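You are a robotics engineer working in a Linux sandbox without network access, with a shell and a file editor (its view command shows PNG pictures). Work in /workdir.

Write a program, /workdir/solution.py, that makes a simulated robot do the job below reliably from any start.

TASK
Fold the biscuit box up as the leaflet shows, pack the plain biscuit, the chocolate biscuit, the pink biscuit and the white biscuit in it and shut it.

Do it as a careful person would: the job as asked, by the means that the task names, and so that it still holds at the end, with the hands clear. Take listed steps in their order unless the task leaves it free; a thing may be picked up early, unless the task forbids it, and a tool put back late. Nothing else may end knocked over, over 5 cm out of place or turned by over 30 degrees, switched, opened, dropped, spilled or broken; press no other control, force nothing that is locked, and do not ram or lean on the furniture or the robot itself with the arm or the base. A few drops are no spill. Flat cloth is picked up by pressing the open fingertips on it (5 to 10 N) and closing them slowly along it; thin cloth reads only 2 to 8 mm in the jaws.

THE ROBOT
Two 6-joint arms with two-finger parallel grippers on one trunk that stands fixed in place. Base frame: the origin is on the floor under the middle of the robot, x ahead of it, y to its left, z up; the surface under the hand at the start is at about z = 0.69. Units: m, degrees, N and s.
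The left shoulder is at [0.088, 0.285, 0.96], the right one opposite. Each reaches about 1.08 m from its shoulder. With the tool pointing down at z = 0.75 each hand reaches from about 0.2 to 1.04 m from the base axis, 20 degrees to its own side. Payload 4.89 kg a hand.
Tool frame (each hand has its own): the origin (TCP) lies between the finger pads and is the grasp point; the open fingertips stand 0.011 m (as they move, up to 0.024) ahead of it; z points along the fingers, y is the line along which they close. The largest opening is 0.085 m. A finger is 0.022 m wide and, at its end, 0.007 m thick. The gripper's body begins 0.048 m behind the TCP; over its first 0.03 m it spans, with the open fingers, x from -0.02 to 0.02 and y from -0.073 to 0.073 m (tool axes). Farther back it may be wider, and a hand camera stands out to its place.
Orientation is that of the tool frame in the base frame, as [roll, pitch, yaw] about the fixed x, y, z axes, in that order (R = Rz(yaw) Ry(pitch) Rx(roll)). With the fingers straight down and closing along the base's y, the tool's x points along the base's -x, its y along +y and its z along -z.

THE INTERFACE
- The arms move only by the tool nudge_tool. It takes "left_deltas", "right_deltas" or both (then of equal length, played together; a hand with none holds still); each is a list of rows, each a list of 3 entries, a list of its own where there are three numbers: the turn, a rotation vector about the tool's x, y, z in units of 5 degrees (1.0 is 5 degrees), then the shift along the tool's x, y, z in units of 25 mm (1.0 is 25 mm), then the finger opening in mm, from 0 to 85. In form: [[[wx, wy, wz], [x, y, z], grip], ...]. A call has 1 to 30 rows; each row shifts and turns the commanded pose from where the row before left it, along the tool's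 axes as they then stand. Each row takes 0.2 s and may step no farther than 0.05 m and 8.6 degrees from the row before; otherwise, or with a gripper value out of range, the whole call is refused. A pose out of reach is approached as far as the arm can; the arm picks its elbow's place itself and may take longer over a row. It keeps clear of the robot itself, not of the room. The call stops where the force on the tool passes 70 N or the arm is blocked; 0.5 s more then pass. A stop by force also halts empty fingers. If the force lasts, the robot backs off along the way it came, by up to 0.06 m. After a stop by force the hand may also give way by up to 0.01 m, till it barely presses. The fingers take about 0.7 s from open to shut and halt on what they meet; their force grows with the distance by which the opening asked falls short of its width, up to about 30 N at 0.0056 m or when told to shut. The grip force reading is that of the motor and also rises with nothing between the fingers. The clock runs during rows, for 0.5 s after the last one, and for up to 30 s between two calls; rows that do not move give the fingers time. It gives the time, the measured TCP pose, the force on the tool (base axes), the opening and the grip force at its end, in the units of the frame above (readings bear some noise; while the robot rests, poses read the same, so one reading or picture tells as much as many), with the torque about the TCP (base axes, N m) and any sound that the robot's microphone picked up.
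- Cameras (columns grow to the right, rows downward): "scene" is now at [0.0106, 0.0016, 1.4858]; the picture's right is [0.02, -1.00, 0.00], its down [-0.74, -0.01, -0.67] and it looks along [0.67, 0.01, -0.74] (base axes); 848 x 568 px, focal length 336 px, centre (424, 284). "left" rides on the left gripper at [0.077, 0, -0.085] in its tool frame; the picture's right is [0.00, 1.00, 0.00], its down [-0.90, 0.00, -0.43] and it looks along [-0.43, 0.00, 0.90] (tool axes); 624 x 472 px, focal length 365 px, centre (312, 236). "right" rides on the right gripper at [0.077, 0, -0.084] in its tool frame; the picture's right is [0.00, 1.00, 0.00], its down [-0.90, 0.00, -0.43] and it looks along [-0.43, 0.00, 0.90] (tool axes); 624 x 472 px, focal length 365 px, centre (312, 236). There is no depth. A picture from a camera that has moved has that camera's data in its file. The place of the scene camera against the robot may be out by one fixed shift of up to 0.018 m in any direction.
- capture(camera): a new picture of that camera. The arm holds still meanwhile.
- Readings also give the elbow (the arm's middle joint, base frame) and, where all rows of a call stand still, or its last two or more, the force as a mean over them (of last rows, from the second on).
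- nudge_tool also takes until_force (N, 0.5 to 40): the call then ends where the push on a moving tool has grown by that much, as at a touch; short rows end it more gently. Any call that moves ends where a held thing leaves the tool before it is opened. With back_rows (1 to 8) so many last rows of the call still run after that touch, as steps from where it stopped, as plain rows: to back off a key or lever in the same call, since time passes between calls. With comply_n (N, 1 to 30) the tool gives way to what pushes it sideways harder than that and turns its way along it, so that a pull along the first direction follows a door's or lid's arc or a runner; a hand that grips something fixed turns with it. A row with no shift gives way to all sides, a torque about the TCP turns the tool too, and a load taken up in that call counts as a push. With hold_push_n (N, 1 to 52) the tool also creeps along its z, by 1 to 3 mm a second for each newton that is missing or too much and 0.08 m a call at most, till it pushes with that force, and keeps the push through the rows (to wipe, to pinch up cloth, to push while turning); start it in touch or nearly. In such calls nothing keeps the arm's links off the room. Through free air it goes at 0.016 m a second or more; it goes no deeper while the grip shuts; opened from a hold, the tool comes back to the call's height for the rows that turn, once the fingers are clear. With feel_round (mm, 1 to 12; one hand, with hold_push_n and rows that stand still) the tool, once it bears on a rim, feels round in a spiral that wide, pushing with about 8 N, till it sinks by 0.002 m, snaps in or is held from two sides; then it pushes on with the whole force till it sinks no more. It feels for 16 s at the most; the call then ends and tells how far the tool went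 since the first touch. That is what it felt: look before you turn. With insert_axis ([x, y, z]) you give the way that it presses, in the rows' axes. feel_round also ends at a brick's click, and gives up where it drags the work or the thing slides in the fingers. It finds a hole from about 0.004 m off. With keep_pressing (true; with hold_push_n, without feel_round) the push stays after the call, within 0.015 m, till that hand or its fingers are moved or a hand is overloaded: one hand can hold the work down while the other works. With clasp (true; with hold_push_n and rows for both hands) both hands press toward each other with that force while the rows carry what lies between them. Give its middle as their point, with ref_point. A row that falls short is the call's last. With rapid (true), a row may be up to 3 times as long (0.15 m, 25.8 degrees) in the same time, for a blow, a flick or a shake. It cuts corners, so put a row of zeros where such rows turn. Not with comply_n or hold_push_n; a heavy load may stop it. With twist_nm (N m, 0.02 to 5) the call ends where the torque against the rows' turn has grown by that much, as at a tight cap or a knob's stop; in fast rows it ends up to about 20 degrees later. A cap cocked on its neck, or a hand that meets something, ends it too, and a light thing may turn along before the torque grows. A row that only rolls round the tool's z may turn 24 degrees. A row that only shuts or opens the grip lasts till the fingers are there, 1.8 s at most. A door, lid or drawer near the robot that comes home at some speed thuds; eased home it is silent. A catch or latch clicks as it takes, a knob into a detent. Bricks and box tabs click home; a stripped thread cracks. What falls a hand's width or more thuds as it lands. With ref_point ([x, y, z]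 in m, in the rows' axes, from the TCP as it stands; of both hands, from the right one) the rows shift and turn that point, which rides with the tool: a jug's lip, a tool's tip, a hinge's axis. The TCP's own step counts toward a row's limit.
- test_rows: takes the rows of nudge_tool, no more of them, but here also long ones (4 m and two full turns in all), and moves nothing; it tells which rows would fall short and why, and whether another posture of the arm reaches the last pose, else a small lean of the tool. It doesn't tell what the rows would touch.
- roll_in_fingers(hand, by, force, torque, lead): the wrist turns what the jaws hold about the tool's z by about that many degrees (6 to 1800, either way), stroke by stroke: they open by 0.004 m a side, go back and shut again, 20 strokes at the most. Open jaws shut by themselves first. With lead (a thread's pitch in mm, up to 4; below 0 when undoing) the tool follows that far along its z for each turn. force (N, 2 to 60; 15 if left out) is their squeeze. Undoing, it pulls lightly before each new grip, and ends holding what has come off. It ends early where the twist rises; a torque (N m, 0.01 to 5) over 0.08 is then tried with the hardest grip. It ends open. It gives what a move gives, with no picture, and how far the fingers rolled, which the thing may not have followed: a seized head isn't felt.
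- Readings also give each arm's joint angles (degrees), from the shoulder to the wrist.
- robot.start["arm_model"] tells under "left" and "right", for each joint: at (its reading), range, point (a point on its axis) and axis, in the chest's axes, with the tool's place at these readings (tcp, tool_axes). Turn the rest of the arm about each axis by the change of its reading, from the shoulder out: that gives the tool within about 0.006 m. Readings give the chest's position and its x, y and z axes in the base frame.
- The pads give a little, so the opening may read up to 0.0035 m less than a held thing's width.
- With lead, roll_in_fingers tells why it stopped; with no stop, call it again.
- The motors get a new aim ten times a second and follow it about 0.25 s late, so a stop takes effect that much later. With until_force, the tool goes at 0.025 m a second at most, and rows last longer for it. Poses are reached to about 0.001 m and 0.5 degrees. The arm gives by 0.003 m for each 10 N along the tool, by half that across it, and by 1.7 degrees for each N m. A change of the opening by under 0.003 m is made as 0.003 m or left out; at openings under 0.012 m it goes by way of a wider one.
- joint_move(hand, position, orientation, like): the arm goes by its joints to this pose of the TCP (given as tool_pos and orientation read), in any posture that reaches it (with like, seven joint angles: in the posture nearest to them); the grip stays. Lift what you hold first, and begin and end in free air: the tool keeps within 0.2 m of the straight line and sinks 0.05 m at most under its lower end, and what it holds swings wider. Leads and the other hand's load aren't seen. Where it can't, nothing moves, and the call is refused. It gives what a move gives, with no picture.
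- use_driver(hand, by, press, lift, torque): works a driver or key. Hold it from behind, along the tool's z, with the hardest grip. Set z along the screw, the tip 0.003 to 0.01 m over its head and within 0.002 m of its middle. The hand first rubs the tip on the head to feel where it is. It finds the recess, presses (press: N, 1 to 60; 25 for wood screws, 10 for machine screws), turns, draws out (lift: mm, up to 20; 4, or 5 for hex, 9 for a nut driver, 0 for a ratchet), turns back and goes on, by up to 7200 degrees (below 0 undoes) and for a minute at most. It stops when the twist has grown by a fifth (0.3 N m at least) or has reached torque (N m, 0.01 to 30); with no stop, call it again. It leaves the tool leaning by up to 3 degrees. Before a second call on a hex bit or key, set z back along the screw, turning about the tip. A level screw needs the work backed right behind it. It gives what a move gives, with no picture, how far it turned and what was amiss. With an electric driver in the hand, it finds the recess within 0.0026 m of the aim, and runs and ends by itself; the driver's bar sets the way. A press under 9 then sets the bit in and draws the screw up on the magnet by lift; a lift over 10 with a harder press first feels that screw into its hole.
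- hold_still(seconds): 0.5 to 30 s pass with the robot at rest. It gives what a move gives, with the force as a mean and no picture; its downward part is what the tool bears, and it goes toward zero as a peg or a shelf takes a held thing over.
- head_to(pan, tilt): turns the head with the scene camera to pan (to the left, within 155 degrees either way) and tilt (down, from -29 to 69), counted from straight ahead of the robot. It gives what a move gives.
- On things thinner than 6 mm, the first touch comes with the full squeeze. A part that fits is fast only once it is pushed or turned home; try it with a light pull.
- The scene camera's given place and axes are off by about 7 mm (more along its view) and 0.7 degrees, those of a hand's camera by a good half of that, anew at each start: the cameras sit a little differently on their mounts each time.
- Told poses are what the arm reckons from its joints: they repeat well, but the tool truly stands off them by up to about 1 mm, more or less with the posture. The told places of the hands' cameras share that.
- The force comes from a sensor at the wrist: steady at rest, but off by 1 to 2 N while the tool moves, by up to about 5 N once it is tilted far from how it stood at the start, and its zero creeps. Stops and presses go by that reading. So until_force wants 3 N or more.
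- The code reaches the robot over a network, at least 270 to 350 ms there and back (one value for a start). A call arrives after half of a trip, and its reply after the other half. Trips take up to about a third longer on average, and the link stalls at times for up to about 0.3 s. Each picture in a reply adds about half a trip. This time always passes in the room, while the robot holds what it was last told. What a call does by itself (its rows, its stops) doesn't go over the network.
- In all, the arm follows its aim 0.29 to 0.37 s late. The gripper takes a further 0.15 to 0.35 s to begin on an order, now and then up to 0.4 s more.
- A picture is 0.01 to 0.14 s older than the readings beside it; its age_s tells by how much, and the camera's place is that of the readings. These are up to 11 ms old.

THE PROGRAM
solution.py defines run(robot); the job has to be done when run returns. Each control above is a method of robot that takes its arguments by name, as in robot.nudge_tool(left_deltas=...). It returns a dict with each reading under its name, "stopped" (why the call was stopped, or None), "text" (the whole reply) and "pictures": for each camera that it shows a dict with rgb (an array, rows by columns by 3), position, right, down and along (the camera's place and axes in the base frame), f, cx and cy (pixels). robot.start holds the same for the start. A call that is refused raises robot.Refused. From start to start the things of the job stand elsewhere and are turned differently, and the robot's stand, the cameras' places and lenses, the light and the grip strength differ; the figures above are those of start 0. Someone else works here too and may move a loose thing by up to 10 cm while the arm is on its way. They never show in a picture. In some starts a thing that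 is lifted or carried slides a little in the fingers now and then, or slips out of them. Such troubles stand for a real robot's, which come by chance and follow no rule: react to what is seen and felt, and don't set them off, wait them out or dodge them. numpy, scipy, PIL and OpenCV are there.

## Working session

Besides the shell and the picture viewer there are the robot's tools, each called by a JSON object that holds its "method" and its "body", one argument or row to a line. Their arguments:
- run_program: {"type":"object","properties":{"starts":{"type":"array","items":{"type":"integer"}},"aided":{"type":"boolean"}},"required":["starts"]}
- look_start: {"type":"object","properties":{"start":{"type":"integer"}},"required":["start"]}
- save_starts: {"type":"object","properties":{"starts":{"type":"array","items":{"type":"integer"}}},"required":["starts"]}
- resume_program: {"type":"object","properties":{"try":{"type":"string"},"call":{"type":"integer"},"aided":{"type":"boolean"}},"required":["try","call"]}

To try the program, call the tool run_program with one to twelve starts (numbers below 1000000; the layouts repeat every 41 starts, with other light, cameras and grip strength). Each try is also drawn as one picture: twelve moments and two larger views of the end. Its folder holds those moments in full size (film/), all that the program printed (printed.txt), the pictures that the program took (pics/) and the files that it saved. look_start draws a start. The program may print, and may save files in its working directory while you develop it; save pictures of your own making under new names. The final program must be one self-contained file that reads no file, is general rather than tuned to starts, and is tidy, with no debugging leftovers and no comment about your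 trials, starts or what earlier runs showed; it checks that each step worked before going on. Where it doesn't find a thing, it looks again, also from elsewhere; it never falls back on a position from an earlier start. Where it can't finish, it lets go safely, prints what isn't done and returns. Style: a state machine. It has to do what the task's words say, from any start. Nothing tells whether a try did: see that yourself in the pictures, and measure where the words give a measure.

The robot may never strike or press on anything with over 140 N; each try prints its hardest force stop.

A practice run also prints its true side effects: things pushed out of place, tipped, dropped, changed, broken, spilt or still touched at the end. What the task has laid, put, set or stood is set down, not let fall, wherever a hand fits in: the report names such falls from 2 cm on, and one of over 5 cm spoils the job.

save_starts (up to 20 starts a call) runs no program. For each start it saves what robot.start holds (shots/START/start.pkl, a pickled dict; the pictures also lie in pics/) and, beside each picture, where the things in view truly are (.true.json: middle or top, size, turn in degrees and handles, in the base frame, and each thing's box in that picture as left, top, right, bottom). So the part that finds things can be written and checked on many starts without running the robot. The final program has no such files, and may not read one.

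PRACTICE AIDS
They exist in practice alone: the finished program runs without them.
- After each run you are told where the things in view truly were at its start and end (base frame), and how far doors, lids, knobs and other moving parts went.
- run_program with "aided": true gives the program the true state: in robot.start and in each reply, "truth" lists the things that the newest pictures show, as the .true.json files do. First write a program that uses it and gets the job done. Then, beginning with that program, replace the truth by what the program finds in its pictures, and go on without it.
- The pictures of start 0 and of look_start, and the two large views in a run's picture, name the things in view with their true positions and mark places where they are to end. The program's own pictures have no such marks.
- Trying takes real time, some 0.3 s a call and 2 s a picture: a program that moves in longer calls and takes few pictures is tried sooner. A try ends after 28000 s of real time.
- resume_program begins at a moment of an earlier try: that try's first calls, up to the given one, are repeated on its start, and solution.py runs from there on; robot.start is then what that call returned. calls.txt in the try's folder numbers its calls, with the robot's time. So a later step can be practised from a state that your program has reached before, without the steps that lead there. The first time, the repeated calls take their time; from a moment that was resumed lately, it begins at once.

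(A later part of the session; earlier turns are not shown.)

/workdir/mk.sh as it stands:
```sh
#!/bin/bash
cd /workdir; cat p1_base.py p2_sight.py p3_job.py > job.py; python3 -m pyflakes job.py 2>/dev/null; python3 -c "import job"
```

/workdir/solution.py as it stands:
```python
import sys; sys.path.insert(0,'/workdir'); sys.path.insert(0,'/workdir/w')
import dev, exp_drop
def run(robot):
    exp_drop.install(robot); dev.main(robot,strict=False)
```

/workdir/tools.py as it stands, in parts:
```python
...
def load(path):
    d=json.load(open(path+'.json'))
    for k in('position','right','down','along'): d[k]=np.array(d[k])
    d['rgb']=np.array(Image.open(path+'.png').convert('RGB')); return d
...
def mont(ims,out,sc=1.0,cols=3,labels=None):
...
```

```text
truly, at the end (base frame, m): biscuit box middle [0.626, -0.14, 0.691], turned 179.0 degrees; plain biscuit middle [0.663, -0.172, 0.707], turned -71.0 degrees; biscuit box inside top [0.626, -0.141, 0.693], turned 179.0 degrees; chocolate biscuit middle [0.59, -0.11, 0.707], turned -13.0 degrees; pink biscuit middle [0.592, -0.171, 0.707], turned 37.0 degrees; white biscuit middle [0.662, -0.113, 0.707], turned 87.0 degrees; biscuit box right back ear middle [0.567, -0.212, 0.717], turned to 89.4 degrees (shut 90.0, open 0.0); biscuit box back wall middle [0.625, -0.217, 0.717], turned to 87.5 degrees (shut 90.0, open 0.0); biscuit box right lid wing middle [0.545, -0.142, 0.724], turned to 91.9 degrees (shut 90.0, open 0.0); biscuit box right side middle [0.539, -0.138, 0.717], turned to 89.2 degrees (shut 90.0, open 0.0); biscuit box lid middle [0.626, -0.147, 0.743], turned to 91.7 degrees (shut 90.0, open 0.0); biscuit box left back ear middle [0.684, -0.214, 0.717], turned to 89.4 degrees (shut 90.0, open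 0.0); cooling rack middle [0.72, 0.65, 0.699], turned -92.0 degrees; biscuit tray middle [0.62, 0.132, 0.694], turned 35.0 degrees; biscuit box left lid wing middle [0.707, -0.144, 0.724], turned to 92.3 degrees (shut 90.0, open 0.0); biscuit box right front ear middle [0.57, -0.065, 0.717], turned to 89.6 degrees (shut 90.0, open 0.0)
truly, parts that move: biscuit box right back ear turns from 90 (shut) to 0 (open) degrees: 0 at the start, -7.8 to 150.1 on the way, 89.4 at the end; biscuit box right lid wing turns from 90 (shut) to 0 (open) degrees: 0 at the start, 0 to 154 on the way, 91.9 at the end; biscuit box lid turns from 90 (shut) to 0 (open) degrees: 0 at the start, -2.8 to 91.7 on the way, 91.7 at the end; biscuit box back wall turns from 90 (shut) to 0 (open) degrees: -0 at the start, -0.1 to 90 on the way, 87.5 at the end; biscuit box right side turns from 90 (shut) to 0 (open) degrees: -0 at the start, -0 to 138.3 on the way, 89.2 at the end; biscuit box lid flap turns from 90 (shut) to 0 (open) degrees: 0 at the start, 0 to 104.3 on the way, 87.8 at the end; biscuit box left lid wing turns from 90 (shut) to 0 (open) degrees: 0 at the start, 0 to 154.8 on the way, 92.3 at the end; biscuit box right front ear turns from 90 (shut) to 0 (open) degrees: -0 at the start, -7.8 to 150.7 on the way, 89.6 at the end
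Setback while packing the biscuits: the biscuit has slipped out of the fingers
The biscuits are packed and the box is shut.

start 236: the program ran to its end; ended at 1194 s after 467 calls; force stops 0; side effects: none; picture: runs/064_start236/film.png
truly, at the start (base frame, m): biscuit box middle [0.714, -0.142, 0.691], turned -105.0 degrees; plain biscuit middle [0.84, 0.137, 0.708], turned 47.0 degrees; biscuit box inside top [0.716, -0.142, 0.693], turned -105.0 degrees; chocolate biscuit middle [0.777, 0.193, 0.708], turned 97.0 degrees; pink biscuit middle [0.776, 0.07, 0.708], turned 147.0 degrees; white biscuit middle [0.713, 0.126, 0.708], turned -163.0 degrees; biscuit box right side middle [0.685, -0.25, 0.691], turned to 0.0 degrees (shut 90.0, open 0.0); biscuit box right front ear middle [0.586, -0.223, 0.691], turned to -0.0 degrees (shut 90.0, open 0.0); biscuit box right back ear middle [0.784, -0.276, 0.691], turned to 0.0 degrees (shut 90.0, open 0.0); biscuit box front wall middle [0.616, -0.115, 0.691], turned to -0.0 degrees (shut 90.0, open 0.0); biscuit box back wall middle [0.813, -0.168, 0.691], turned to -0.0 degrees (shut 90.0, open 0.0); biscuit box wall top middle [0.588, -0.108, 0.691], turned to -0.0 degrees (shut 90.0, open 0.0); biscuit box inner wall middle [0.56, -0.1, 0.691], turned to -0.0 degrees (shut 90.0, open 0.0); biscuit box left side middle [0.744, -0.034, 0.691], turned to -0.0 degrees (shut 90.0, open 0.0); biscuit box right lid wing middle [0.884, -0.292, 0.691], turned to 0.0 degrees (shut 90.0, open 0.0); biscuit box left front ear middle [0.645, -0.007, 0.691], turned to -0.0 degrees (shut 90.0, open 0.0)
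truly, at the end (base frame, m): biscuit box middle [0.674, -0.135, 0.691], turned -180.0 degrees; plain biscuit middle [0.712, -0.166, 0.707], turned 66.0 degrees; biscuit box inside top [0.674, -0.137, 0.693], turned -180.0 degrees; chocolate biscuit middle [0.637, -0.108, 0.707], turned 90.0 degrees; pink biscuit middle [0.64, -0.168, 0.707], turned 141.0 degrees; white biscuit middle [0.71, -0.107, 0.707], turned -169.0 degrees; biscuit box right back ear middle [0.616, -0.209, 0.717], turned to 89.4 degrees (shut 90.0, open 0.0); biscuit box back wall middle [0.675, -0.213, 0.717], turned to 87.4 degrees (shut 90.0, open 0.0); biscuit box right lid wing middle [0.593, -0.139, 0.724], turned to 91.0 degrees (shut 90.0, open 0.0); biscuit box right side middle [0.588, -0.136, 0.717], turned to 89.2 degrees (shut 90.0, open 0.0); biscuit box lid middle [0.674, -0.143, 0.744], turned to 91.4 degrees (shut 90.0, open 0.0); biscuit box left back ear middle [0.733, -0.209, 0.717], turned to 89.4 degrees (shut 90.0, open 0.0)
truly, parts that move: biscuit box right side turns from 90 (shut) to 0 (open) degrees: 0 at the start, 0 to 136.5 on the way, 89.2 at the end; biscuit box right front ear turns from 90 (shut) to 0 (open) degrees: -0 at the start, -4 to 148.6 on the way, 89.6 at the end; biscuit box right back ear turns from 90 (shut) to 0 (open) degrees: 0 at the start, -4 to 150.5 on the way, 89.4 at the end; biscuit box front wall turns from 90 (shut) to 0 (open) degrees: -0 at the start, -0 to 90.6 on the way, 89.4 at the end; biscuit box back wall turns from 90 (shut) to 0 (open) degrees: -0 at the start, -0 to 88.7 on the way, 87.4 at the end; biscuit box wall top turns from 90 (shut) to 0 (open) degrees: -0 at the start, -0 to 97.3 on the way, 87.8 at the end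; biscuit box inner wall turns from 90 (shut) to 0 (open) degrees: -0 at the start, -0 to 109 on the way, 91.4 at the end; biscuit box left side turns from 90 (shut) to 0 (open) degrees: -0 at the start, -0 to 136.4 on the way, 89.5 at the end
Setback while packing the biscuits: the biscuit has slipped out of the fingers
The biscuits are packed and the box is shut.

start 238: the program ran to its end; ended at 1266 s after 478 calls; force stops 0; side effects: none; picture: runs/064_start238/film.png
truly, at the start (base frame, m): biscuit box middle [0.743, -0.051, 0.691], turned -124.0 degrees; plain biscuit middle [0.626, 0.229, 0.708], turned -134.0 degrees; biscuit box inside top [0.744, -0.052, 0.693], turned -124.0 degrees; chocolate biscuit middle [0.688, 0.171, 0.708], turned -84.0 degrees; pink biscuit middle [0.692, 0.294, 0.708], turned -34.0 degrees; white biscuit middle [0.754, 0.236, 0.708], turned 16.0 degrees; biscuit box right front ear middle [0.595, -0.086, 0.691], turned to -0.0 degrees (shut 90.0, open 0.0); biscuit tray middle [0.69, 0.232, 0.694], turned -45.0 degrees; biscuit box right side middle [0.679, -0.144, 0.691], turned to -0.0 degrees (shut 90.0, open 0.0); biscuit box wall top middle [0.634, 0.023, 0.691], turned to -0.0 degrees (shut 90.0, open 0.0); biscuit box front wall middle [0.658, 0.007, 0.691], turned to -0.0 degrees (shut 90.0, open 0.0); biscuit box inner wall middle [0.611, 0.039, 0.691], turned to -0.0 degrees (shut 90.0, open 0.0); biscuit box right back ear middle [0.764, -0.201, 0.691], turned to 0.0 degrees (shut 90.0, open 0.0); biscuit box left front ear middle [0.721, 0.099, 0.691], turned to -0.0 degrees (shut 90.0, open 0.0); biscuit box back wall middle [0.827, -0.109, 0.691], turned to -0.0 degrees (shut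 90.0, open 0.0); biscuit box left side middle [0.806, 0.041, 0.691], turned to -0.0 degrees (shut 90.0, open 0.0)
truly, at the end (base frame, m): biscuit box middle [0.631, -0.074, 0.691], turned -180.0 degrees; plain biscuit middle [0.671, -0.11, 0.707], turned -139.0 degrees; biscuit box inside top [0.631, -0.076, 0.693], turned -180.0 degrees; chocolate biscuit middle [0.593, -0.047, 0.707], turned -93.0 degrees; pink biscuit middle [0.595, -0.107, 0.707], turned -43.0 degrees; white biscuit middle [0.665, -0.047, 0.707], turned -128.0 degrees; biscuit box right back ear middle [0.573, -0.148, 0.717], turned to 89.4 degrees (shut 90.0, open 0.0); biscuit tray middle [0.687, 0.234, 0.694], turned -46.0 degrees; biscuit box back wall middle [0.631, -0.152, 0.717], turned to 87.5 degrees (shut 90.0, open 0.0); biscuit box right lid wing middle [0.55, -0.078, 0.724], turned to 92.8 degrees (shut 90.0, open 0.0); biscuit box left back ear middle [0.689, -0.148, 0.717], turned to 89.4 degrees (shut 90.0, open 0.0); biscuit box right side middle [0.544, -0.074, 0.717], turned to 89.2 degrees (shut 90.0, open 0.0); biscuit box lid middle [0.631, -0.081, 0.743], turned to 92.0 degrees (shut 90.0, open 0.0)
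truly, parts that move: biscuit box right front ear turns from 90 (shut) to 0 (open) degrees: -0 at the start, -6.6 to 148 on the way, 89.6 at the end; biscuit box right side turns from 90 (shut) to 0 (open) degrees: -0 at the start, -0 to 137.8 on the way, 89.2 at the end; biscuit box wall top turns from 90 (shut) to 0 (open) degrees: -0 at the start, -0 to 97.2 on the way, 88.6 at the end; biscuit box front wall turns from 90 (shut) to 0 (open) degrees: -0 at the start, -0 to 90.6 on the way, 89.4 at the end; biscuit box inner wall turns from 90 (shut) to 0 (open) degrees: -0 at the start, -0 to 109 on the way, 90.6 at the end; biscuit box right back ear turns from 90 (shut) to 0 (open) degrees: 0 at the start, -6.6 to 149.1 on the way, 89.4 at the end; biscuit box left front ear turns from 90 (shut) to 0 (open) degrees: -0 at the start, -5.6 to 149.5 on the way, 89.6 at the end; biscuit box back wall turns from 90 (shut) to 0 (open) degrees: -0 at the start, -0.5 to 89.9 on the way, 87.5 at the end
Setback while packing the biscuits: the biscuit has slipped out of the fingers
Setback while packing the biscuits: the left hand has met something on its way down
The biscuits are packed and the box is shut.

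start 215: the program ran to its end; ended at 1144 s after 442 calls; force stops 0; side effects: none; picture: runs/064_start215/film.png
truly, at the start (base frame, m): biscuit box middle [0.69, -0.194, 0.691], turned -92.0 degrees; plain biscuit middle [0.752, 0.027, 0.708], turned 14.0 degrees; biscuit box inside top [0.691, -0.194, 0.693], turned -92.0 degrees; chocolate biscuit middle [0.729, 0.109, 0.708], turned 64.0 degrees; pink biscuit middle [0.662, 0.005, 0.708], turned 114.0 degrees; white biscuit middle [0.639, 0.087, 0.708], turned 164.0 degrees; biscuit tray middle [0.696, 0.057, 0.694], turned 104.0 degrees; biscuit box right side middle [0.685, -0.306, 0.691], turned to -0.0 degrees (shut 90.0, open 0.0); biscuit box right back ear middle [0.787, -0.309, 0.691], turned to 0.0 degrees (shut 90.0, open 0.0); biscuit box right front ear middle [0.583, -0.302, 0.691], turned to -0.0 degrees (shut 90.0, open 0.0); box leaflet middle [0.938, 0.153, 0.823], turned -87.0 degrees; biscuit box back wall middle [0.792, -0.198, 0.691], turned to -0.0 degrees (shut 90.0, open 0.0); biscuit box left front ear middle [0.592, -0.078, 0.691], turned to -0.0 degrees (shut 90.0, open 0.0); biscuit box right lid wing middle [0.888, -0.303, 0.691], turned to 0.0 degrees (shut 90.0, open 0.0); biscuit box front wall middle [0.587, -0.19, 0.691], turned to -0.0 degrees (shut 90.0, open 0.0); biscuit box left side middle [0.694, -0.081, 0.691], turned to -0.0 degrees (shut 90.0, open 0.0)
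truly, at the end (base frame, m): biscuit box middle [0.624, -0.183, 0.691], turned -180.0 degrees; plain biscuit middle [0.662, -0.214, 0.707], turned 8.0 degrees; biscuit box inside top [0.624, -0.185, 0.693], turned -180.0 degrees; chocolate biscuit middle [0.588, -0.154, 0.707], turned 58.0 degrees; pink biscuit middle [0.589, -0.214, 0.707], turned 108.0 degrees; white biscuit middle [0.661, -0.156, 0.707], turned 158.0 degrees; biscuit box right back ear middle [0.566, -0.257, 0.717], turned to 89.4 degrees (shut 90.0, open 0.0); biscuit box back wall middle [0.624, -0.261, 0.717], turned to 87.4 degrees (shut 90.0, open 0.0); biscuit box right lid wing middle [0.542, -0.187, 0.725], turned to 90.4 degrees (shut 90.0, open 0.0); biscuit box right side middle [0.537, -0.183, 0.717], turned to 89.2 degrees (shut 90.0, open 0.0); biscuit box lid middle [0.624, -0.19, 0.744], turned to 91.3 degrees (shut 90.0, open 0.0); biscuit box left back ear middle [0.682, -0.256, 0.717], turned to 89.4 degrees (shut 90.0, open 0.0); biscuit box right front ear middle [0.566, -0.11, 0.717], turned to 89.6 degrees (shut 90.0, open 0.0); biscuit box left lid wing middle [0.705, -0.186, 0.725], turned to 92.8 degrees (shut 90.0, open 0.0); biscuit box wall top middle [0.624, -0.109, 0.743], turned to 88.0 degrees (shut 90.0, open 0.0); biscuit box lid flap middle [0.624, -0.118, 0.725], turned to 88.2 degrees (shut 90.0, open 0.0)
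truly, parts that move: biscuit box right side turns from 90 (shut) to 0 (open) degrees: -0 at the start, -0 to 135.7 on the way, 89.2 at the end; biscuit box right back ear turns from 90 (shut) to 0 (open) degrees: 0 at the start, -2.5 to 151.4 on the way, 89.4 at the end; biscuit box right front ear turns from 90 (shut) to 0 (open) degrees: -0 at the start, -2.5 to 149.2 on the way, 89.6 at the end; biscuit box back wall turns from 90 (shut) to 0 (open) degrees: -0 at the start, -0.4 to 89.6 on the way, 87.4 at the end; biscuit box left front ear turns from 90 (shut) to 0 (open) degrees: -0 at the start, -6.4 to 149.9 on the way, 89.6 at the end; biscuit box right lid wing turns from 90 (shut) to 0 (open) degrees: 0 at the start, 0 to 151.4 on the way, 90.4 at the end; biscuit box front wall turns from 90 (shut) to 0 (open) degrees: -0 at the start, -0 to 90.6 on the way, 89.4 at the end; biscuit box left side turns from 90 (shut) to 0 (open) degrees: -0 at the start, -0 to 137.7 on the way, 89.6 at the end
The biscuits are packed and the box is shut.

start 240: the program ran to its end; ended at 1229 s after 476 calls; force stops 0; side effects: none; picture: runs/064_start240/film.png
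truly, at the start (base frame, m): biscuit box middle [0.62, -0.228, 0.691], turned -92.0 degrees; plain biscuit middle [0.616, -0.004, 0.708], turned -82.0 degrees; biscuit box inside top [0.622, -0.228, 0.693], turned -92.0 degrees; chocolate biscuit middle [0.7, 0.01, 0.708], turned -32.0 degrees; pink biscuit middle [0.604, 0.089, 0.708], turned 18.0 degrees; white biscuit middle [0.688, 0.103, 0.708], turned 68.0 degrees; biscuit box right back ear middle [0.718, -0.343, 0.691], turned to 0.0 degrees (shut 90.0, open 0.0); biscuit box right side middle [0.617, -0.34, 0.691], turned to -0.0 degrees (shut 90.0, open 0.0); biscuit box right lid wing middle [0.819, -0.336, 0.691], turned to 0.0 degrees (shut 90.0, open 0.0); biscuit box right front ear middle [0.514, -0.336, 0.691], turned to -0.0 degrees (shut 90.0, open 0.0); biscuit box back wall middle [0.723, -0.231, 0.691], turned to -0.0 degrees (shut 90.0, open 0.0); biscuit tray middle [0.652, 0.049, 0.694], turned 8.0 degrees; biscuit box lid middle [0.82, -0.235, 0.691], turned to 0.0 degrees (shut 90.0, open 0.0); biscuit box front wall middle [0.518, -0.224, 0.691], turned to -0.0 degrees (shut 90.0, open 0.0); box leaflet middle [0.885, 0.119, 0.823], turned -91.0 degrees; biscuit box wall top middle [0.489, -0.223, 0.691], turned to -0.0 degrees (shut 90.0, open 0.0)
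truly, at the end (base frame, m): biscuit box middle [0.621, -0.205, 0.691], turned 179.0 degrees; plain biscuit middle [0.658, -0.242, 0.707], turned -91.0 degrees; biscuit box inside top [0.62, -0.207, 0.693], turned 179.0 degrees; chocolate biscuit middle [0.584, -0.177, 0.707], turned 72.0 degrees; pink biscuit middle [0.584, -0.237, 0.707], turned 9.0 degrees; white biscuit middle [0.655, -0.179, 0.707], turned 60.0 degrees; biscuit box right back ear middle [0.56, -0.277, 0.717], turned to 89.4 degrees (shut 90.0, open 0.0); biscuit box back wall middle [0.619, -0.283, 0.717], turned to 87.5 degrees (shut 90.0, open 0.0); biscuit box right lid wing middle [0.539, -0.207, 0.724], turned to 93.1 degrees (shut 90.0, open 0.0); biscuit box right side middle [0.534, -0.203, 0.717], turned to 89.2 degrees (shut 90.0, open 0.0); biscuit box lid middle [0.62, -0.212, 0.744], turned to 91.6 degrees (shut 90.0, open 0.0); biscuit box left back ear middle [0.677, -0.28, 0.717], turned to 89.4 degrees (shut 90.0, open 0.0); biscuit box right front ear middle [0.565, -0.13, 0.717], turned to 89.6 degrees (shut 90.0, open 0.0); cooling rack middle [0.72, 0.6, 0.699], turned -92.0 degrees; biscuit box left lid wing middle [0.702, -0.211, 0.724], turned to 91.6 degrees (shut 90.0, open 0.0); biscuit box wall top middle [0.622, -0.131, 0.743], turned to 86.7 degrees (shut 90.0, open 0.0)
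truly, parts that move: biscuit box right back ear turns from 90 (shut) to 0 (open) degrees: 0 at the start, -0.5 to 149.3 on the way, 89.4 at the end; biscuit box right side turns from 90 (shut) to 0 (open) degrees: -0 at the start, -0 to 134.4 on the way, 89.2 at the end; biscuit box right lid wing turns from 90 (shut) to 0 (open) degrees: 0 at the start, 0 to 156.5 on the way, 93.1 at the end; biscuit box right front ear turns from 90 (shut) to 0 (open) degrees: -0 at the start, -0.5 to 149.9 on the way, 89.6 at the end; biscuit box back wall turns from 90 (shut) to 0 (open) degrees: -0 at the start, -0.2 to 89.4 on the way, 87.5 at the end; biscuit box lid turns from 90 (shut) to 0 (open) degrees: 0 at the start, -2.8 to 91.6 on the way, 91.6 at the end; biscuit box front wall turns from 90 (shut) to 0 (open) degrees: -0 at the start, -0 to 90.6 on the way, 89.4 at the end; biscuit box wall top turns from 90 (shut) to 0 (open) degrees: -0 at the start, -0 to 93.9 on the way, 86.7 at the end
Setback while packing the biscuits: the biscuit has slipped out of the fingers
The biscuits are packed and the box is shut.
```

```bash
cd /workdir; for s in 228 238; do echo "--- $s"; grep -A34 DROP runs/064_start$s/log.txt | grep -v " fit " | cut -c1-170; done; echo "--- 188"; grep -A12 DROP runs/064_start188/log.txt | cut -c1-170
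```

```text
--- 228
   DROP
#365 pack:1322 L(-27.5,-36.7,69.3) F(-1.2,-2.1,0.8) w70.7 cho(-26,-36,17,0) 
#366 pack:1322 L(-27.5,-36.7,74.2) F(-1.0,-2.1,0.8) w70.7  
#367 pack:1322 L(-27.3,-36.6,79.4) F(-0.3,-1.8,0.4) w48.8 g0.1  
#368 set_down:1291 L(-27.3,-36.6,74.5) F(-0.6,-1.7,0.4) w48.8 g0.0  
#369 stays_put:805 right  
#370 set_down:1291 L(-27.3,-37.0,74.5) F(-1.0,-1.8,0.4) w48.8 g0.1  
#371 stays_put:805 right  
!! SETBACK the biscuit has slipped out of the fingers
#372 park:873 R(240.2,-166.7,230.1) F(-0.3,0.3,-0.1) w0.0  
#373 withdraw:882 L(-27.3,-37.0,72.7) F(-1.1,-1.7,1.2) w56.8 g0.1  
#374 withdraw:882 L(-26.9,-36.6,140.0) F(0.1,-1.2,0.4) w56.8 g0.0  
#375 park:873 L(-619.8,-173.4,235.0) F(0.1,-1.5,1.5) w0.0  
#376 park:873 L(-619.5,-172.0,229.5) F(0.1,-1.3,0.6) w0.0  
== PACK after call 376 t=982 RS=89 RB=88 RF=90 LS=90 LF=90 LB=90 BW=3 IW=90 WT=89 FW=90 LID=0 FL=54 LW=93 RW=93
#377 locate:788 L(-0.7,1.2,115.7) F(-1.2,-1.8,0.8) w85.3  
#378 locate:788 L(0.5,0.1,130.1) F(-1.2,-0.7,0.6) w85.3  
#379 locate:789 left  
   see plain=pla(-1.6,-0.0) chocolate=cho(1.4,-1.3)
#380 pack:1319 R(290.0,0.4,170.1) F(-0.5,-0.9,0.8) w0.0  
#381 pick:1270 L(-25.5,-35.3,80.0) F(-1.3,-1.4,0.2) w71.2  
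#382 pick:1271 left  
   see plain=pla(-2.1,0.2) chocolate=cho(-1.4,-0.1)
#383 pick:1280 L(-26.8,-37.4,58.2) F(-0.2,-1.6,0.2) w71.2  
#384 pick:1281 L(-26.6,-38.0,13.6) F(-1.1,-1.2,2.2) w71.2  
#385 pick:1283 L(-26.9,-38.1,17.6) F(-1.9,-0.9,0.8) w55.3 g0.2  
#386 pick:1283 L(-26.9,-38.1,13.2) F(-1.9,-1.0,0.8) w52.0 g0.1  
#387 pick:1283 L(-26.7,-38.3,13.7) F(-1.5,-1.3,1.5) w51.2 g6.5  
#388 set_down:1291 L(-27.1,-36.6,75.1) F(-1.4,-0.9,-0.6) w51.2 g7.0 cho(-26,-36,79,0) 
#389 stays_put:805 right  
#390 set_down:1291 L(-27.7,-36.9,75.0) F(-0.6,-1.2,0.4) w51.2 g7.0 cho(-27,-36,79,0) 
--- 238
   DROP
#404 pack:1322 L(10.2,-4.3,69.2) F(1.3,-0.5,0.5) w70.0 pla(34,39,17,0) whi(-17,15,17,180) 
#405 pack:1322 L(10.2,-4.2,74.2) F(1.2,-0.4,0.5) w70.0  
#406 pack:1322 L(10.1,-4.3,79.6) F(1.3,-0.9,0.3) w49.3 g0.1  
#407 set_down:1291 L(-27.0,36.7,74.4) F(0.8,-1.0,0.2) w49.3 g0.1  
#408 stays_put:805 right  
!! SETBACK the biscuit has slipped out of the fingers
#409 park:873 R(353.1,-176.2,229.7) F(1.0,1.8,0.7) w0.0  
#410 withdraw:882 L(-26.8,36.6,73.3) F(1.0,-0.6,0.4) w57.3  
#411 withdraw:882 L(-26.8,36.3,140.3) F(1.4,-0.5,0.9) w57.3  
#412 park:873 L(-506.7,-163.6,234.1) F(1.6,-0.8,0.3) w0.0  
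== PACK after call 412 t=1104 RS=88 RB=89 RF=91 LS=90 LF=89 LB=92 BW=2 IW=92 WT=88 FW=90 LID=-0 FL=56 LW=93 RW=93
#413 locate:788 L(0.5,-0.1,116.9) F(1.2,-0.5,1.3) w85.3  
#414 locate:789 left  
   see plain=whi(0.6,-1.6) plain=pla(-2.4,0.2) chocolate=cho(0.3,-2.1) pink=pin(0.3,-0.8)
#415 pack:1319 R(289.5,0.0,170.2) F(1.1,1.3,0.8) w0.0  
#416 pick:1270 L(-15.6,15.9,79.7) F(0.7,-0.5,0.9) w72.0  
#417 pick:1271 left  
   see plain=whi(0.4,-2.3) plain=pla(-0.7,-0.5) chocolate=cho(1.0,-3.4) pink=pin(0.4,0.1)
#418 pick:1270 L(-15.2,16.1,75.1) F(1.3,-0.9,0.7) w72.0  
#419 pick:1271 left  
   see plain=whi(0.6,-2.1) plain=pla(-1.0,4.8) chocolate=cho(0.6,-3.2) pink=pin(0.3,-0.5)
#420 pick:1280 L(-15.0,15.9,57.7) F(1.3,-0.3,0.4) w72.0  
#421 pick:1281 L(-15.6,16.0,28.4) F(1.5,-0.3,0.7) w72.0  stopped in row 5 (left hand): the force on the tool changed by as much as was asked; the c
!! SETBACK the left hand has met something on its way down
#422 park:873 R(353.1,-176.4,230.3) F(0.7,1.4,-0.1) w0.0  
#423 withdraw:882 L(-15.5,16.1,25.6) F(1.7,-0.3,0.6) w80.0  
#424 withdraw:882 L(-15.5,15.9,139.9) F(0.8,-0.2,0.8) w80.0  
#425 park:873 L(-506.9,-161.7,241.6) F(1.0,-0.4,-0.1) w0.0  
== PACK after call 425 t=1138 RS=88 RB=89 RF=91 LS=90 LF=89 LB=92 BW=2 IW=92 WT=88 FW=90 LID=-0 FL=56 LW=93 RW=93
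#426 locate:788 L(0.6,-0.4,116.5) F(0.8,-0.7,0.4) w85.3  
#427 locate:789 left  
--- 188
   DROP
#411 pack:1322 L(5.5,0.5,69.9) F(0.2,0.3,0.0) w70.1 cho(-29,-38,17,0) whi(-33,64,28,93) 
#412 pack:1322 L(5.5,0.5,74.9) F(0.2,0.4,-0.2) w70.1  
#413 pack:1322 L(5.4,0.6,79.2) F(1.0,0.2,-0.8) w48.7 g0.1  
#414 set_down:1291 L(-26.3,36.6,74.3) F(0.6,-0.3,-0.1) w48.7 g0.1  
#415 stays_put:805 right  
   fit right err (-0.8,-0.0,0.2) 115 0.98 1.1 back wall=4 flap=55 left wing=94 lid=0 right wing=93 
!! SETBACK the biscuit has slipped out of the fingers
#416 park:873 R(330.0,-174.4,228.9) F(-0.4,0.3,-0.7) w0.0  
#417 withdraw:882 L(-26.5,36.4,73.5) F(0.3,-0.1,-0.6) w56.7 g0.0  
#418 withdraw:882 L(-26.5,36.2,140.6) F(0.8,0.8,-0.8) w56.7 g0.0  
#419 park:873 L(-529.7,-154.8,233.1) F(1.2,0.4,-0.3) w0.0  
#420 park:873 L(-530.4,-152.4,229.9) F(0.9,-0.2,-0.5) w0.0  
```

```bash
cd /workdir && for d in runs/064_start*; do echo $d; grep "inner_wall" $d/log.txt | tail -9 | grep -n "heard\|R(-7[0-9.]*,-1[0-9.]*,5[0-9]" | cut -c1-150; done; for s in 230 236; do echo "--- $s"; grep -A30 DROP runs/064_start$s/log.txt | grep "pla(\|whi(\|see" | cut -c1-170; done
```

```text
runs/064_start186
2:#196 inner_wall:1168 R(-71.3,-10.3,58.4) F(-0.2,-0.5,1.2) w0.0  
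3:#197 inner_wall:1169 R(-70.0,-10.5,53.0) F(-2.6,-2.5,24.5) w0.0 WT=87 IW=92 heard: click, click 
4:#198 inner_wall:1169 R(-70.1,-10.4,53.0) F(-0.1,0.1,24.5) w0.0  
5:#199 inner_wall:1171 R(-72.6,-11.4,54.4) F(0.5,-0.1,0.5) w0.0  
runs/064_start188
2:#191 inner_wall:1168 R(-72.6,-10.5,58.5) F(-0.1,-0.1,-0.1) w0.0  
3:#192 inner_wall:1169 R(-70.9,-10.4,53.4) F(-3.1,-2.1,23.7) w0.0 WT=88 IW=92 heard: click, click 
4:#193 inner_wall:1169 R(-70.9,-10.4,53.3) F(-0.5,0.8,22.3) w0.0  
5:#194 inner_wall:1171 R(-73.3,-11.5,54.2) F(0.4,0.1,0.7) w0.0  
runs/064_start215
2:#194 inner_wall:1168 R(-72.0,-11.0,59.1) F(0.1,-0.4,0.7) w0.0  
3:#195 inner_wall:1169 R(-70.7,-11.1,52.9) F(-2.7,-3.0,23.5) w0.0 WT=88 IW=91 heard: click, click 
4:#196 inner_wall:1169 R(-70.7,-11.0,52.8) F(-0.8,0.2,23.4) w0.0  
5:#197 inner_wall:1171 R(-73.1,-12.2,54.6) F(0.5,-0.0,0.5) w0.0  
runs/064_start228
1:#190 inner_wall:1168 R(-72.6,-10.4,58.1) F(-0.3,0.1,1.2) w0.0  
2:#191 inner_wall:1169 R(-70.5,-10.5,53.5) F(-3.6,-3.0,24.1) w0.0 WT=89 IW=90 heard: click, click 
3:#192 inner_wall:1169 R(-71.1,-10.2,53.6) F(0.2,0.7,22.7) w0.0  
4:#193 inner_wall:1171 R(-73.5,-11.5,54.0) F(0.3,0.6,1.5) w0.0  
runs/064_start230
2:#191 inner_wall:1168 R(-72.4,-10.5,58.5) F(-0.2,1.2,-0.1) w0.0  
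3:#192 inner_wall:1169 R(-71.0,-10.4,53.6) F(-2.3,-2.1,23.7) w0.0 WT=87 IW=92 heard: click, click 
4:#193 inner_wall:1169 R(-71.0,-10.3,53.5) F(-0.5,0.2,25.5) w0.0  
5:#194 inner_wall:1171 R(-73.3,-11.8,55.1) F(0.8,1.0,-0.4) w0.0  
runs/064_start232
2:#193 inner_wall:1168 R(-72.5,-11.1,58.8) F(-0.0,0.1,-0.2) w0.0  
3:#194 inner_wall:1169 R(-70.6,-11.1,53.1) F(-2.9,-1.7,23.2) w0.0 WT=89 IW=90 FW=90 heard: click, click 
4:#195 inner_wall:1169 R(-70.5,-11.1,53.1) F(-0.9,1.1,24.9) w0.0  
5:#196 inner_wall:1171 R(-72.3,-11.8,54.6) F(-0.7,1.1,-0.2) w0.0  
runs/064_start234
2:#194 inner_wall:1168 R(-72.1,-11.1,58.6) F(-0.4,0.0,0.3) w0.0  
3:#195 inner_wall:1169 R(-70.3,-10.7,53.6) F(-3.0,-1.9,24.0) w0.0 WT=88 IW=91 heard: click, click 
4:#196 inner_wall:1169 R(-70.3,-10.7,53.6) F(-0.7,-1.4,24.1) w0.0  
5:#197 inner_wall:1171 R(-72.5,-12.1,54.5) F(0.2,0.0,0.4) w0.0  
runs/064_start236
2:#196 inner_wall:1168 R(-72.1,-10.4,58.5) F(0.2,0.6,0.3) w0.0  
3:#197 inner_wall:1169 R(-70.7,-10.4,53.8) F(-3.0,-2.2,23.4) w0.0 WT=87 IW=92 FW=90 heard: click, click 
4:#198 inner_wall:1169 R(-70.7,-10.5,53.8) F(-0.8,1.0,25.4) w0.0  
5:#199 inner_wall:1171 R(-72.8,-11.6,54.5) F(0.8,1.0,0.5) w0.0  
runs/064_start238
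3:#194 inner_wall:1168 R(-72.3,-10.9,58.7) F(0.6,-0.8,1.4) w0.0  
4:#195 inner_wall:1169 R(-70.6,-10.6,54.5) F(-1.4,-2.1,23.0) w0.0 WT=88 IW=92 FW=90 heard: click, click 
5:#196 inner_wall:1171 R(-72.1,-10.7,54.7) F(0.7,-0.7,0.7) w0.0  
runs/064_start240
3:#203 inner_wall:1168 R(-71.5,-10.3,58.2) F(-0.0,0.1,0.5) w0.0 WT=74 
4:#204 inner_wall:1169 R(-70.6,-11.3,53.8) F(-1.9,-1.4,22.2) w0.0 WT=85 IW=94 heard: click, click 
5:#205 inner_wall:1171 R(-72.1,-11.2,54.3) F(0.1,-0.1,0.9) w0.0  
--- 230
#415 pack:1322 L(-27.1,35.7,38.9) F(0.7,0.9,0.5) w70.0 whi(-26,36,17,0) 
   see plain=pla(-1.5,1.8) chocolate=cho(3.4,-2.2) pink=pin(1.3,0.3) white=whi(-0.5,-0.1)
   see plain=pla(2.5,4.1) chocolate=cho(3.8,-2.3) pink=pin(1.7,1.1) white=whi(-1.4,-0.2)
#434 set_down:1291 L(-27.4,35.7,75.1) F(0.6,0.5,-0.6) w50.8 g7.4 whi(-26,36,79,0) 
#436 lower_biscuit:1299 L(-27.5,35.7,13.1) F(1.2,0.5,0.8) w50.8 g7.4 whi(-26,36,17,0) stopped in row 13 (left hand): the force on the tool changed by as much as was asked
--- 236
#353 pack:1322 L(-29.0,11.4,69.9) F(0.2,-0.2,0.2) w70.7 pla(-16,3,17,0) 
   see plain=pla(-0.8,0.6)
   see plain=pla(-0.3,1.5)
   see plain=pla(0.6,1.2)
#375 set_down:1291 L(31.5,36.3,75.1) F(0.0,0.1,-0.3) w50.8 g7.6 pla(32,36,79,1) 
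```

```bash
cd /workdir && python3 - <<'EOF'
from tools import *
mont([load(f'runs/063_start215/pics/{n}')['rgb'] for n in ('246_right','254_right','281_left')],'w/tmp.png',0.8,3,['after 1st press','held again','after 2nd press'])
EOF
./mk.sh; python3 - <<'EOF'
import re,ast
s=open('/workdir/job.py').read()
t=ast.parse(s)
names=[n.name for n in ast.walk(t) if isinstance(n,(ast.FunctionDef,ast.ClassDef))]+[x.id for n in t.body if isinstance(n,ast.Assign) for tg in n.targets for x in ast.walk(tg) if isinstance(x,ast.Name)]
print([n for n in set(names) if len(re.findall(r'\b'+n+r'\b',s))<2])
print(max(map(len,s.split('\n'))), re.findall(r'(?i)truth|pickle|open\(|\btrial|start \d|debug',s))
EOF
```

```text
['front_wall', 'inner_wall', 'right_side', 'align', 'left_side', 'survey', 'back_wall']
120 []
```

View /workdir/w/tmp.png

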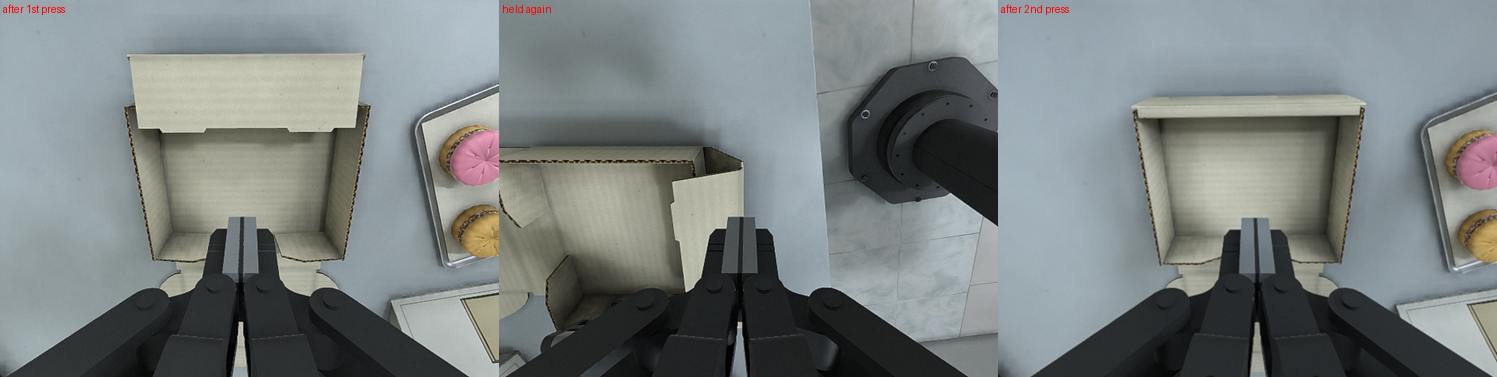

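```bash
cd /workdir && ./mk.sh && cp job.py solution.py && cp job.py w/job_065.py && head -18 solution.py && tail -5 solution.py
```

```text
"""Fold a mailer box from its flat blank, pack four biscuits in it and shut it.

Lengths are in mm and angles in degrees. The world frame is the robot's base frame with z = 0 on
the counter. The box frame has its origin under the middle of the box's base, u from the front
wall towards the lid and v to the left of that.
"""
import re
from collections import namedtuple
from contextlib import suppress
from enum import Enum

import cv2
import numpy as np
from scipy.ndimage import gaussian_filter1d, map_coordinates
from scipy.optimize import least_squares
from scipy.spatial.transform import Rotation

COUNTER = np.array([0.0, 0.0, 690.0])
        getattr(self, state.name.lower())()


def run(robot):
    Job(robot).run()
```

{"method": "run_program", "body": {
  "starts": [248,249,251,257,260,265,266,272,274,278,284,285]
}}

```text
start 248: the program ran to its end; ended at 1130 s after 439 calls; force stops 0; side effects: none; picture: runs/065_start248/film.png
truly, at the start (base frame, m): biscuit box middle [0.62, -0.111, 0.691], turned -96.0 degrees; plain biscuit middle [0.573, 0.247, 0.708], turned 150.0 degrees; biscuit box inside top [0.621, -0.111, 0.693], turned -96.0 degrees; chocolate biscuit middle [0.532, 0.172, 0.708], turned -160.0 degrees; pink biscuit middle [0.653, 0.199, 0.708], turned -110.0 degrees; white biscuit middle [0.613, 0.125, 0.708], turned -60.0 degrees; biscuit box right front ear middle [0.506, -0.212, 0.691], turned to -0.0 degrees (shut 90.0, open 0.0); biscuit box front wall middle [0.518, -0.1, 0.691], turned to -0.0 degrees (shut 90.0, open 0.0); biscuit box right side middle [0.608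, -0.222, 0.691], turned to -0.0 degrees (shut 90.0, open 0.0); biscuit box wall top middle [0.489, -0.097, 0.691], turned to -0.0 degrees (shut 90.0, open 0.0); biscuit box inner wall middle [0.461, -0.094, 0.691], turned to -0.0 degrees (shut 90.0, open 0.0); biscuit tray middle [0.592, 0.186, 0.694], turned -120.0 degrees; box leaflet middle [0.876, 0.248, 0.823], turned -88.0 degrees; biscuit box right back ear middle [0.709, -0.232, 0.691], turned to 0.0 degrees (shut 90.0, open 0.0); biscuit box left front ear middle [0.529, 0.011, 0.691], turned to -0.0 degrees (shut 90.0, open 0.0); biscuit box back wall middle [0.721, -0.121, 0.691], turned to -0.0 degrees (shut 90.0, open 0.0)
truly, at the end (base frame, m): biscuit box middle [0.621, -0.098, 0.691], turned 179.0 degrees; plain biscuit middle [0.658, -0.129, 0.707], turned 142.0 degrees; biscuit box inside top [0.621, -0.099, 0.693], turned 179.0 degrees; chocolate biscuit middle [0.585, -0.069, 0.707], turned -168.0 degrees; pink biscuit middle [0.585, -0.128, 0.707], turned -118.0 degrees; white biscuit middle [0.658, -0.071, 0.707], turned -68.0 degrees; biscuit box right back ear middle [0.562, -0.171, 0.717], turned to 89.4 degrees (shut 90.0, open 0.0); biscuit tray middle [0.592, 0.186, 0.694], turned -120.0 degrees; biscuit box back wall middle [0.621, -0.175, 0.717], turned to 87.5 degrees (shut 90.0, open 0.0); biscuit box right lid wing middle [0.54, -0.101, 0.724], turned to 91.2 degrees (shut 90.0, open 0.0); biscuit box left back ear middle [0.679, -0.172, 0.717], turned to 89.4 degrees (shut 90.0, open 0.0); biscuit box right side middle [0.534, -0.097, 0.717], turned to 89.1 degrees (shut 90.0, open 0.0); biscuit box lid middle [0.621, -0.105, 0.744], turned to 91.6 degrees (shut 90.0, open 0.0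); cooling rack middle [0.72, 0.7, 0.699], turned -92.0 degrees
truly, parts that move: biscuit box right front ear turns from 90 (shut) to 0 (open) degrees: -0 at the start, -7.4 to 149.1 on the way, 89.6 at the end; biscuit box front wall turns from 90 (shut) to 0 (open) degrees: -0 at the start, -0 to 90.6 on the way, 89.4 at the end; biscuit box right side turns from 90 (shut) to 0 (open) degrees: -0 at the start, -0 to 138.1 on the way, 89.1 at the end; biscuit box wall top turns from 90 (shut) to 0 (open) degrees: -0 at the start, -0 to 97.1 on the way, 87.1 at the end; biscuit box inner wall turns from 90 (shut) to 0 (open) degrees: -0 at the start, -0 to 108.3 on the way, 92.1 at the end; biscuit box right back ear turns from 90 (shut) to 0 (open) degrees: 0 at the start, -7.3 to 149.3 on the way, 89.4 at the end; biscuit box left front ear turns from 90 (shut) to 0 (open) degrees: -0 at the start, -4.7 to 150.2 on the way, 89.6 at the end; biscuit box back wall turns from 90 (shut) to 0 (open) degrees: -0 at the start, -0.3 to 90.3 on the way, 87.5 at the end
The biscuits are packed and the box is shut.

start 249: the program ran to its end; ended at 1134 s after 440 calls; force stops 0; side effects: none; picture: runs/065_start249/film.png
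truly, at the start (base frame, m): biscuit box middle [0.664, -0.13, 0.691], turned -90.0 degrees; plain biscuit middle [0.713, 0.172, 0.708], turned 33.0 degrees; biscuit box inside top [0.666, -0.13, 0.693], turned -90.0 degrees; chocolate biscuit middle [0.664, 0.242, 0.708], turned 83.0 degrees; pink biscuit middle [0.635, 0.121, 0.708], turned 133.0 degrees; white biscuit middle [0.586, 0.191, 0.708], turned -177.0 degrees; biscuit box right front ear middle [0.562, -0.242, 0.691], turned to -0.0 degrees (shut 90.0, open 0.0); biscuit box right side middle [0.664, -0.242, 0.691], turned to -0.0 degrees (shut 90.0, open 0.0); biscuit box front wall middle [0.562, -0.13, 0.691], turned to -0.0 degrees (shut 90.0, open 0.0); biscuit box wall top middle [0.533, -0.13, 0.691], turned to -0.0 degrees (shut 90.0, open 0.0); biscuit box inner wall middle [0.505, -0.13, 0.691], turned to -0.0 degrees (shut 90.0, open 0.0); biscuit box right back ear middle [0.766, -0.242, 0.691], turned to 0.0 degrees (shut 90.0, open 0.0); biscuit box back wall middle [0.767, -0.13, 0.691], turned to -0.0 degrees (shut 90.0, open 0.0); box leaflet middle [0.93, 0.237, 0.823], turned -93.0 degrees; biscuit tray middle [0.65, 0.182, 0.694], turned 123.0 degrees; biscuit box left front ear middle [0.562, -0.018, 0.691], turned to -0.0 degrees (shut 90.0, open 0.0)
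truly, at the end (base frame, m): biscuit box middle [0.624, -0.095, 0.691], turned -180.0 degrees; plain biscuit middle [0.661, -0.126, 0.707], turned 27.0 degrees; biscuit box inside top [0.624, -0.096, 0.693], turned -180.0 degrees; chocolate biscuit middle [0.588, -0.067, 0.707], turned 77.0 degrees; pink biscuit middle [0.591, -0.126, 0.707], turned 127.0 degrees; white biscuit middle [0.66, -0.067, 0.707], turned 174.0 degrees; biscuit box right back ear middle [0.566, -0.168, 0.717], turned to 89.4 degrees (shut 90.0, open 0.0); biscuit box back wall middle [0.625, -0.172, 0.717], turned to 87.4 degrees (shut 90.0, open 0.0); biscuit tray middle [0.65, 0.182, 0.694], turned 123.0 degrees; biscuit box right lid wing middle [0.543, -0.098, 0.725], turned to 90.9 degrees (shut 90.0, open 0.0); biscuit box left back ear middle [0.683, -0.168, 0.717], turned to 89.4 degrees (shut 90.0, open 0.0); biscuit box right side middle [0.538, -0.095, 0.717], turned to 89.2 degrees (shut 90.0, open 0.0); biscuit box lid middle [0.624, -0.102, 0.744], turned to 91.2 degrees (shut 90.0, open 0.0)
truly, parts that move: biscuit box right front ear turns from 90 (shut) to 0 (open) degrees: -0 at the start, -4.6 to 150 on the way, 89.6 at the end; biscuit box right side turns from 90 (shut) to 0 (open) degrees: -0 at the start, -0 to 136.8 on the way, 89.2 at the end; biscuit box front wall turns from 90 (shut) to 0 (open) degrees: -0 at the start, -0 to 90.6 on the way, 89.4 at the end; biscuit box wall top turns from 90 (shut) to 0 (open) degrees: -0 at the start, -0 to 97.2 on the way, 88 at the end; biscuit box inner wall turns from 90 (shut) to 0 (open) degrees: -0 at the start, -0 to 109.7 on the way, 91.2 at the end; biscuit box right back ear turns from 90 (shut) to 0 (open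) degrees: 0 at the start, -4.6 to 150.4 on the way, 89.4 at the end; biscuit box back wall turns from 90 (shut) to 0 (open) degrees: -0 at the start, -0.2 to 89.7 on the way, 87.4 at the end; biscuit box left front ear turns from 90 (shut) to 0 (open) degrees: -0 at the start, -4.8 to 152.6 on the way, 89.6 at the end
The biscuits are packed and the box is shut.

start 251: the program ran to its end; ended at 1166 s after 446 calls; force stops 0; side effects: none; picture: runs/065_start251/film.png
truly, at the start (base frame, m): biscuit box middle [0.647, -0.064, 0.691], turned -111.0 degrees; plain biscuit middle [0.643, 0.148, 0.708], turned -15.0 degrees; biscuit box inside top [0.648, -0.065, 0.693], turned -111.0 degrees; chocolate biscuit middle [0.664, 0.231, 0.708], turned 35.0 degrees; pink biscuit middle [0.554, 0.174, 0.708], turned 85.0 degrees; white biscuit middle [0.575, 0.256, 0.708], turned 135.0 degrees; biscuit box right back ear middle [0.702, -0.205, 0.691], turned to 0.0 degrees (shut 90.0, open 0.0); biscuit box right side middle [0.607, -0.169, 0.691], turned to -0.0 degrees (shut 90.0, open 0.0); biscuit box back wall middle [0.742, -0.1, 0.691], turned to -0.0 degrees (shut 90.0, open 0.0); biscuit box right lid wing middle [0.8, -0.231, 0.691], turned to 0.0 degrees (shut 90.0, open 0.0); biscuit tray middle [0.61, 0.202, 0.694], turned 75.0 degrees; biscuit box lid middle [0.833, -0.135, 0.691], turned to 0.0 degrees (shut 90.0, open 0.0); biscuit box right front ear middle [0.511, -0.132, 0.691], turned to -0.0 degrees (shut 90.0, open 0.0); biscuit box front wall middle [0.551, -0.028, 0.691], turned to -0.0 degrees (shut 90.0, open 0.0); biscuit box left back ear middle [0.781, 0.005, 0.691], turned to 0.0 degrees (shut 90.0, open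 0.0); biscuit box left side middle [0.686, 0.041, 0.691], turned to -0.0 degrees (shut 90.0, open 0.0)
truly, at the end (base frame, m): biscuit box middle [0.626, -0.075, 0.691], turned 179.0 degrees; plain biscuit middle [0.662, -0.108, 0.707], turned -26.0 degrees; biscuit box inside top [0.626, -0.077, 0.693], turned 179.0 degrees; chocolate biscuit middle [0.591, -0.049, 0.707], turned 28.0 degrees; pink biscuit middle [0.59, -0.108, 0.707], turned 77.0 degrees; white biscuit middle [0.662, -0.049, 0.707], turned 127.0 degrees; biscuit tray middle [0.61, 0.202, 0.694], turned 75.0 degrees; biscuit box right back ear middle [0.567, -0.148, 0.717], turned to 89.4 degrees (shut 90.0, open 0.0); biscuit box back wall middle [0.625, -0.153, 0.717], turned to 87.5 degrees (shut 90.0, open 0.0); biscuit box left back ear middle [0.683, -0.15, 0.717], turned to 89.4 degrees (shut 90.0, open 0.0); biscuit box right lid wing middle [0.545, -0.078, 0.724], turned to 92.4 degrees (shut 90.0, open 0.0); biscuit box right side middle [0.539, -0.074, 0.717], turned to 89.2 degrees (shut 90.0, open 0.0); floured tray middle [0.715, -0.685, 0.707], turned -90.0 degrees; biscuit box lid middle [0.626, -0.083, 0.743], turned to 91.7 degrees (shut 90.0, open 0.0); box leaflet middle [0.864, 0.302, 0.823], turned -89.0 degrees
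truly, parts that move: biscuit box right back ear turns from 90 (shut) to 0 (open) degrees: 0 at the start, -4.9 to 147.8 on the way, 89.4 at the end; biscuit box right side turns from 90 (shut) to 0 (open) degrees: -0 at the start, -0 to 136.9 on the way, 89.2 at the end; biscuit box back wall turns from 90 (shut) to 0 (open) degrees: -0 at the start, -0.2 to 90 on the way, 87.5 at the end; biscuit box right lid wing turns from 90 (shut) to 0 (open) degrees: 0 at the start, 0 to 155.1 on the way, 92.4 at the end; biscuit box lid turns from 90 (shut) to 0 (open) degrees: 0 at the start, -2.7 to 91.7 on the way, 91.7 at the end; biscuit box right front ear turns from 90 (shut) to 0 (open) degrees: -0 at the start, -4.9 to 151.4 on the way, 89.6 at the end; biscuit box front wall turns from 90 (shut) to 0 (open) degrees: -0 at the start, -0 to 90.6 on the way, 89.4 at the end; biscuit box left back ear turns from 90 (shut) to 0 (open) degrees: 0 at the start, -9.2 to 153.2 on the way, 89.4 at the end
The biscuits are packed and the box is shut.

start 257: the program ran to its end; ended at 1151 s after 453 calls; force stops 0; side effects: none; picture: runs/065_start257/film.png
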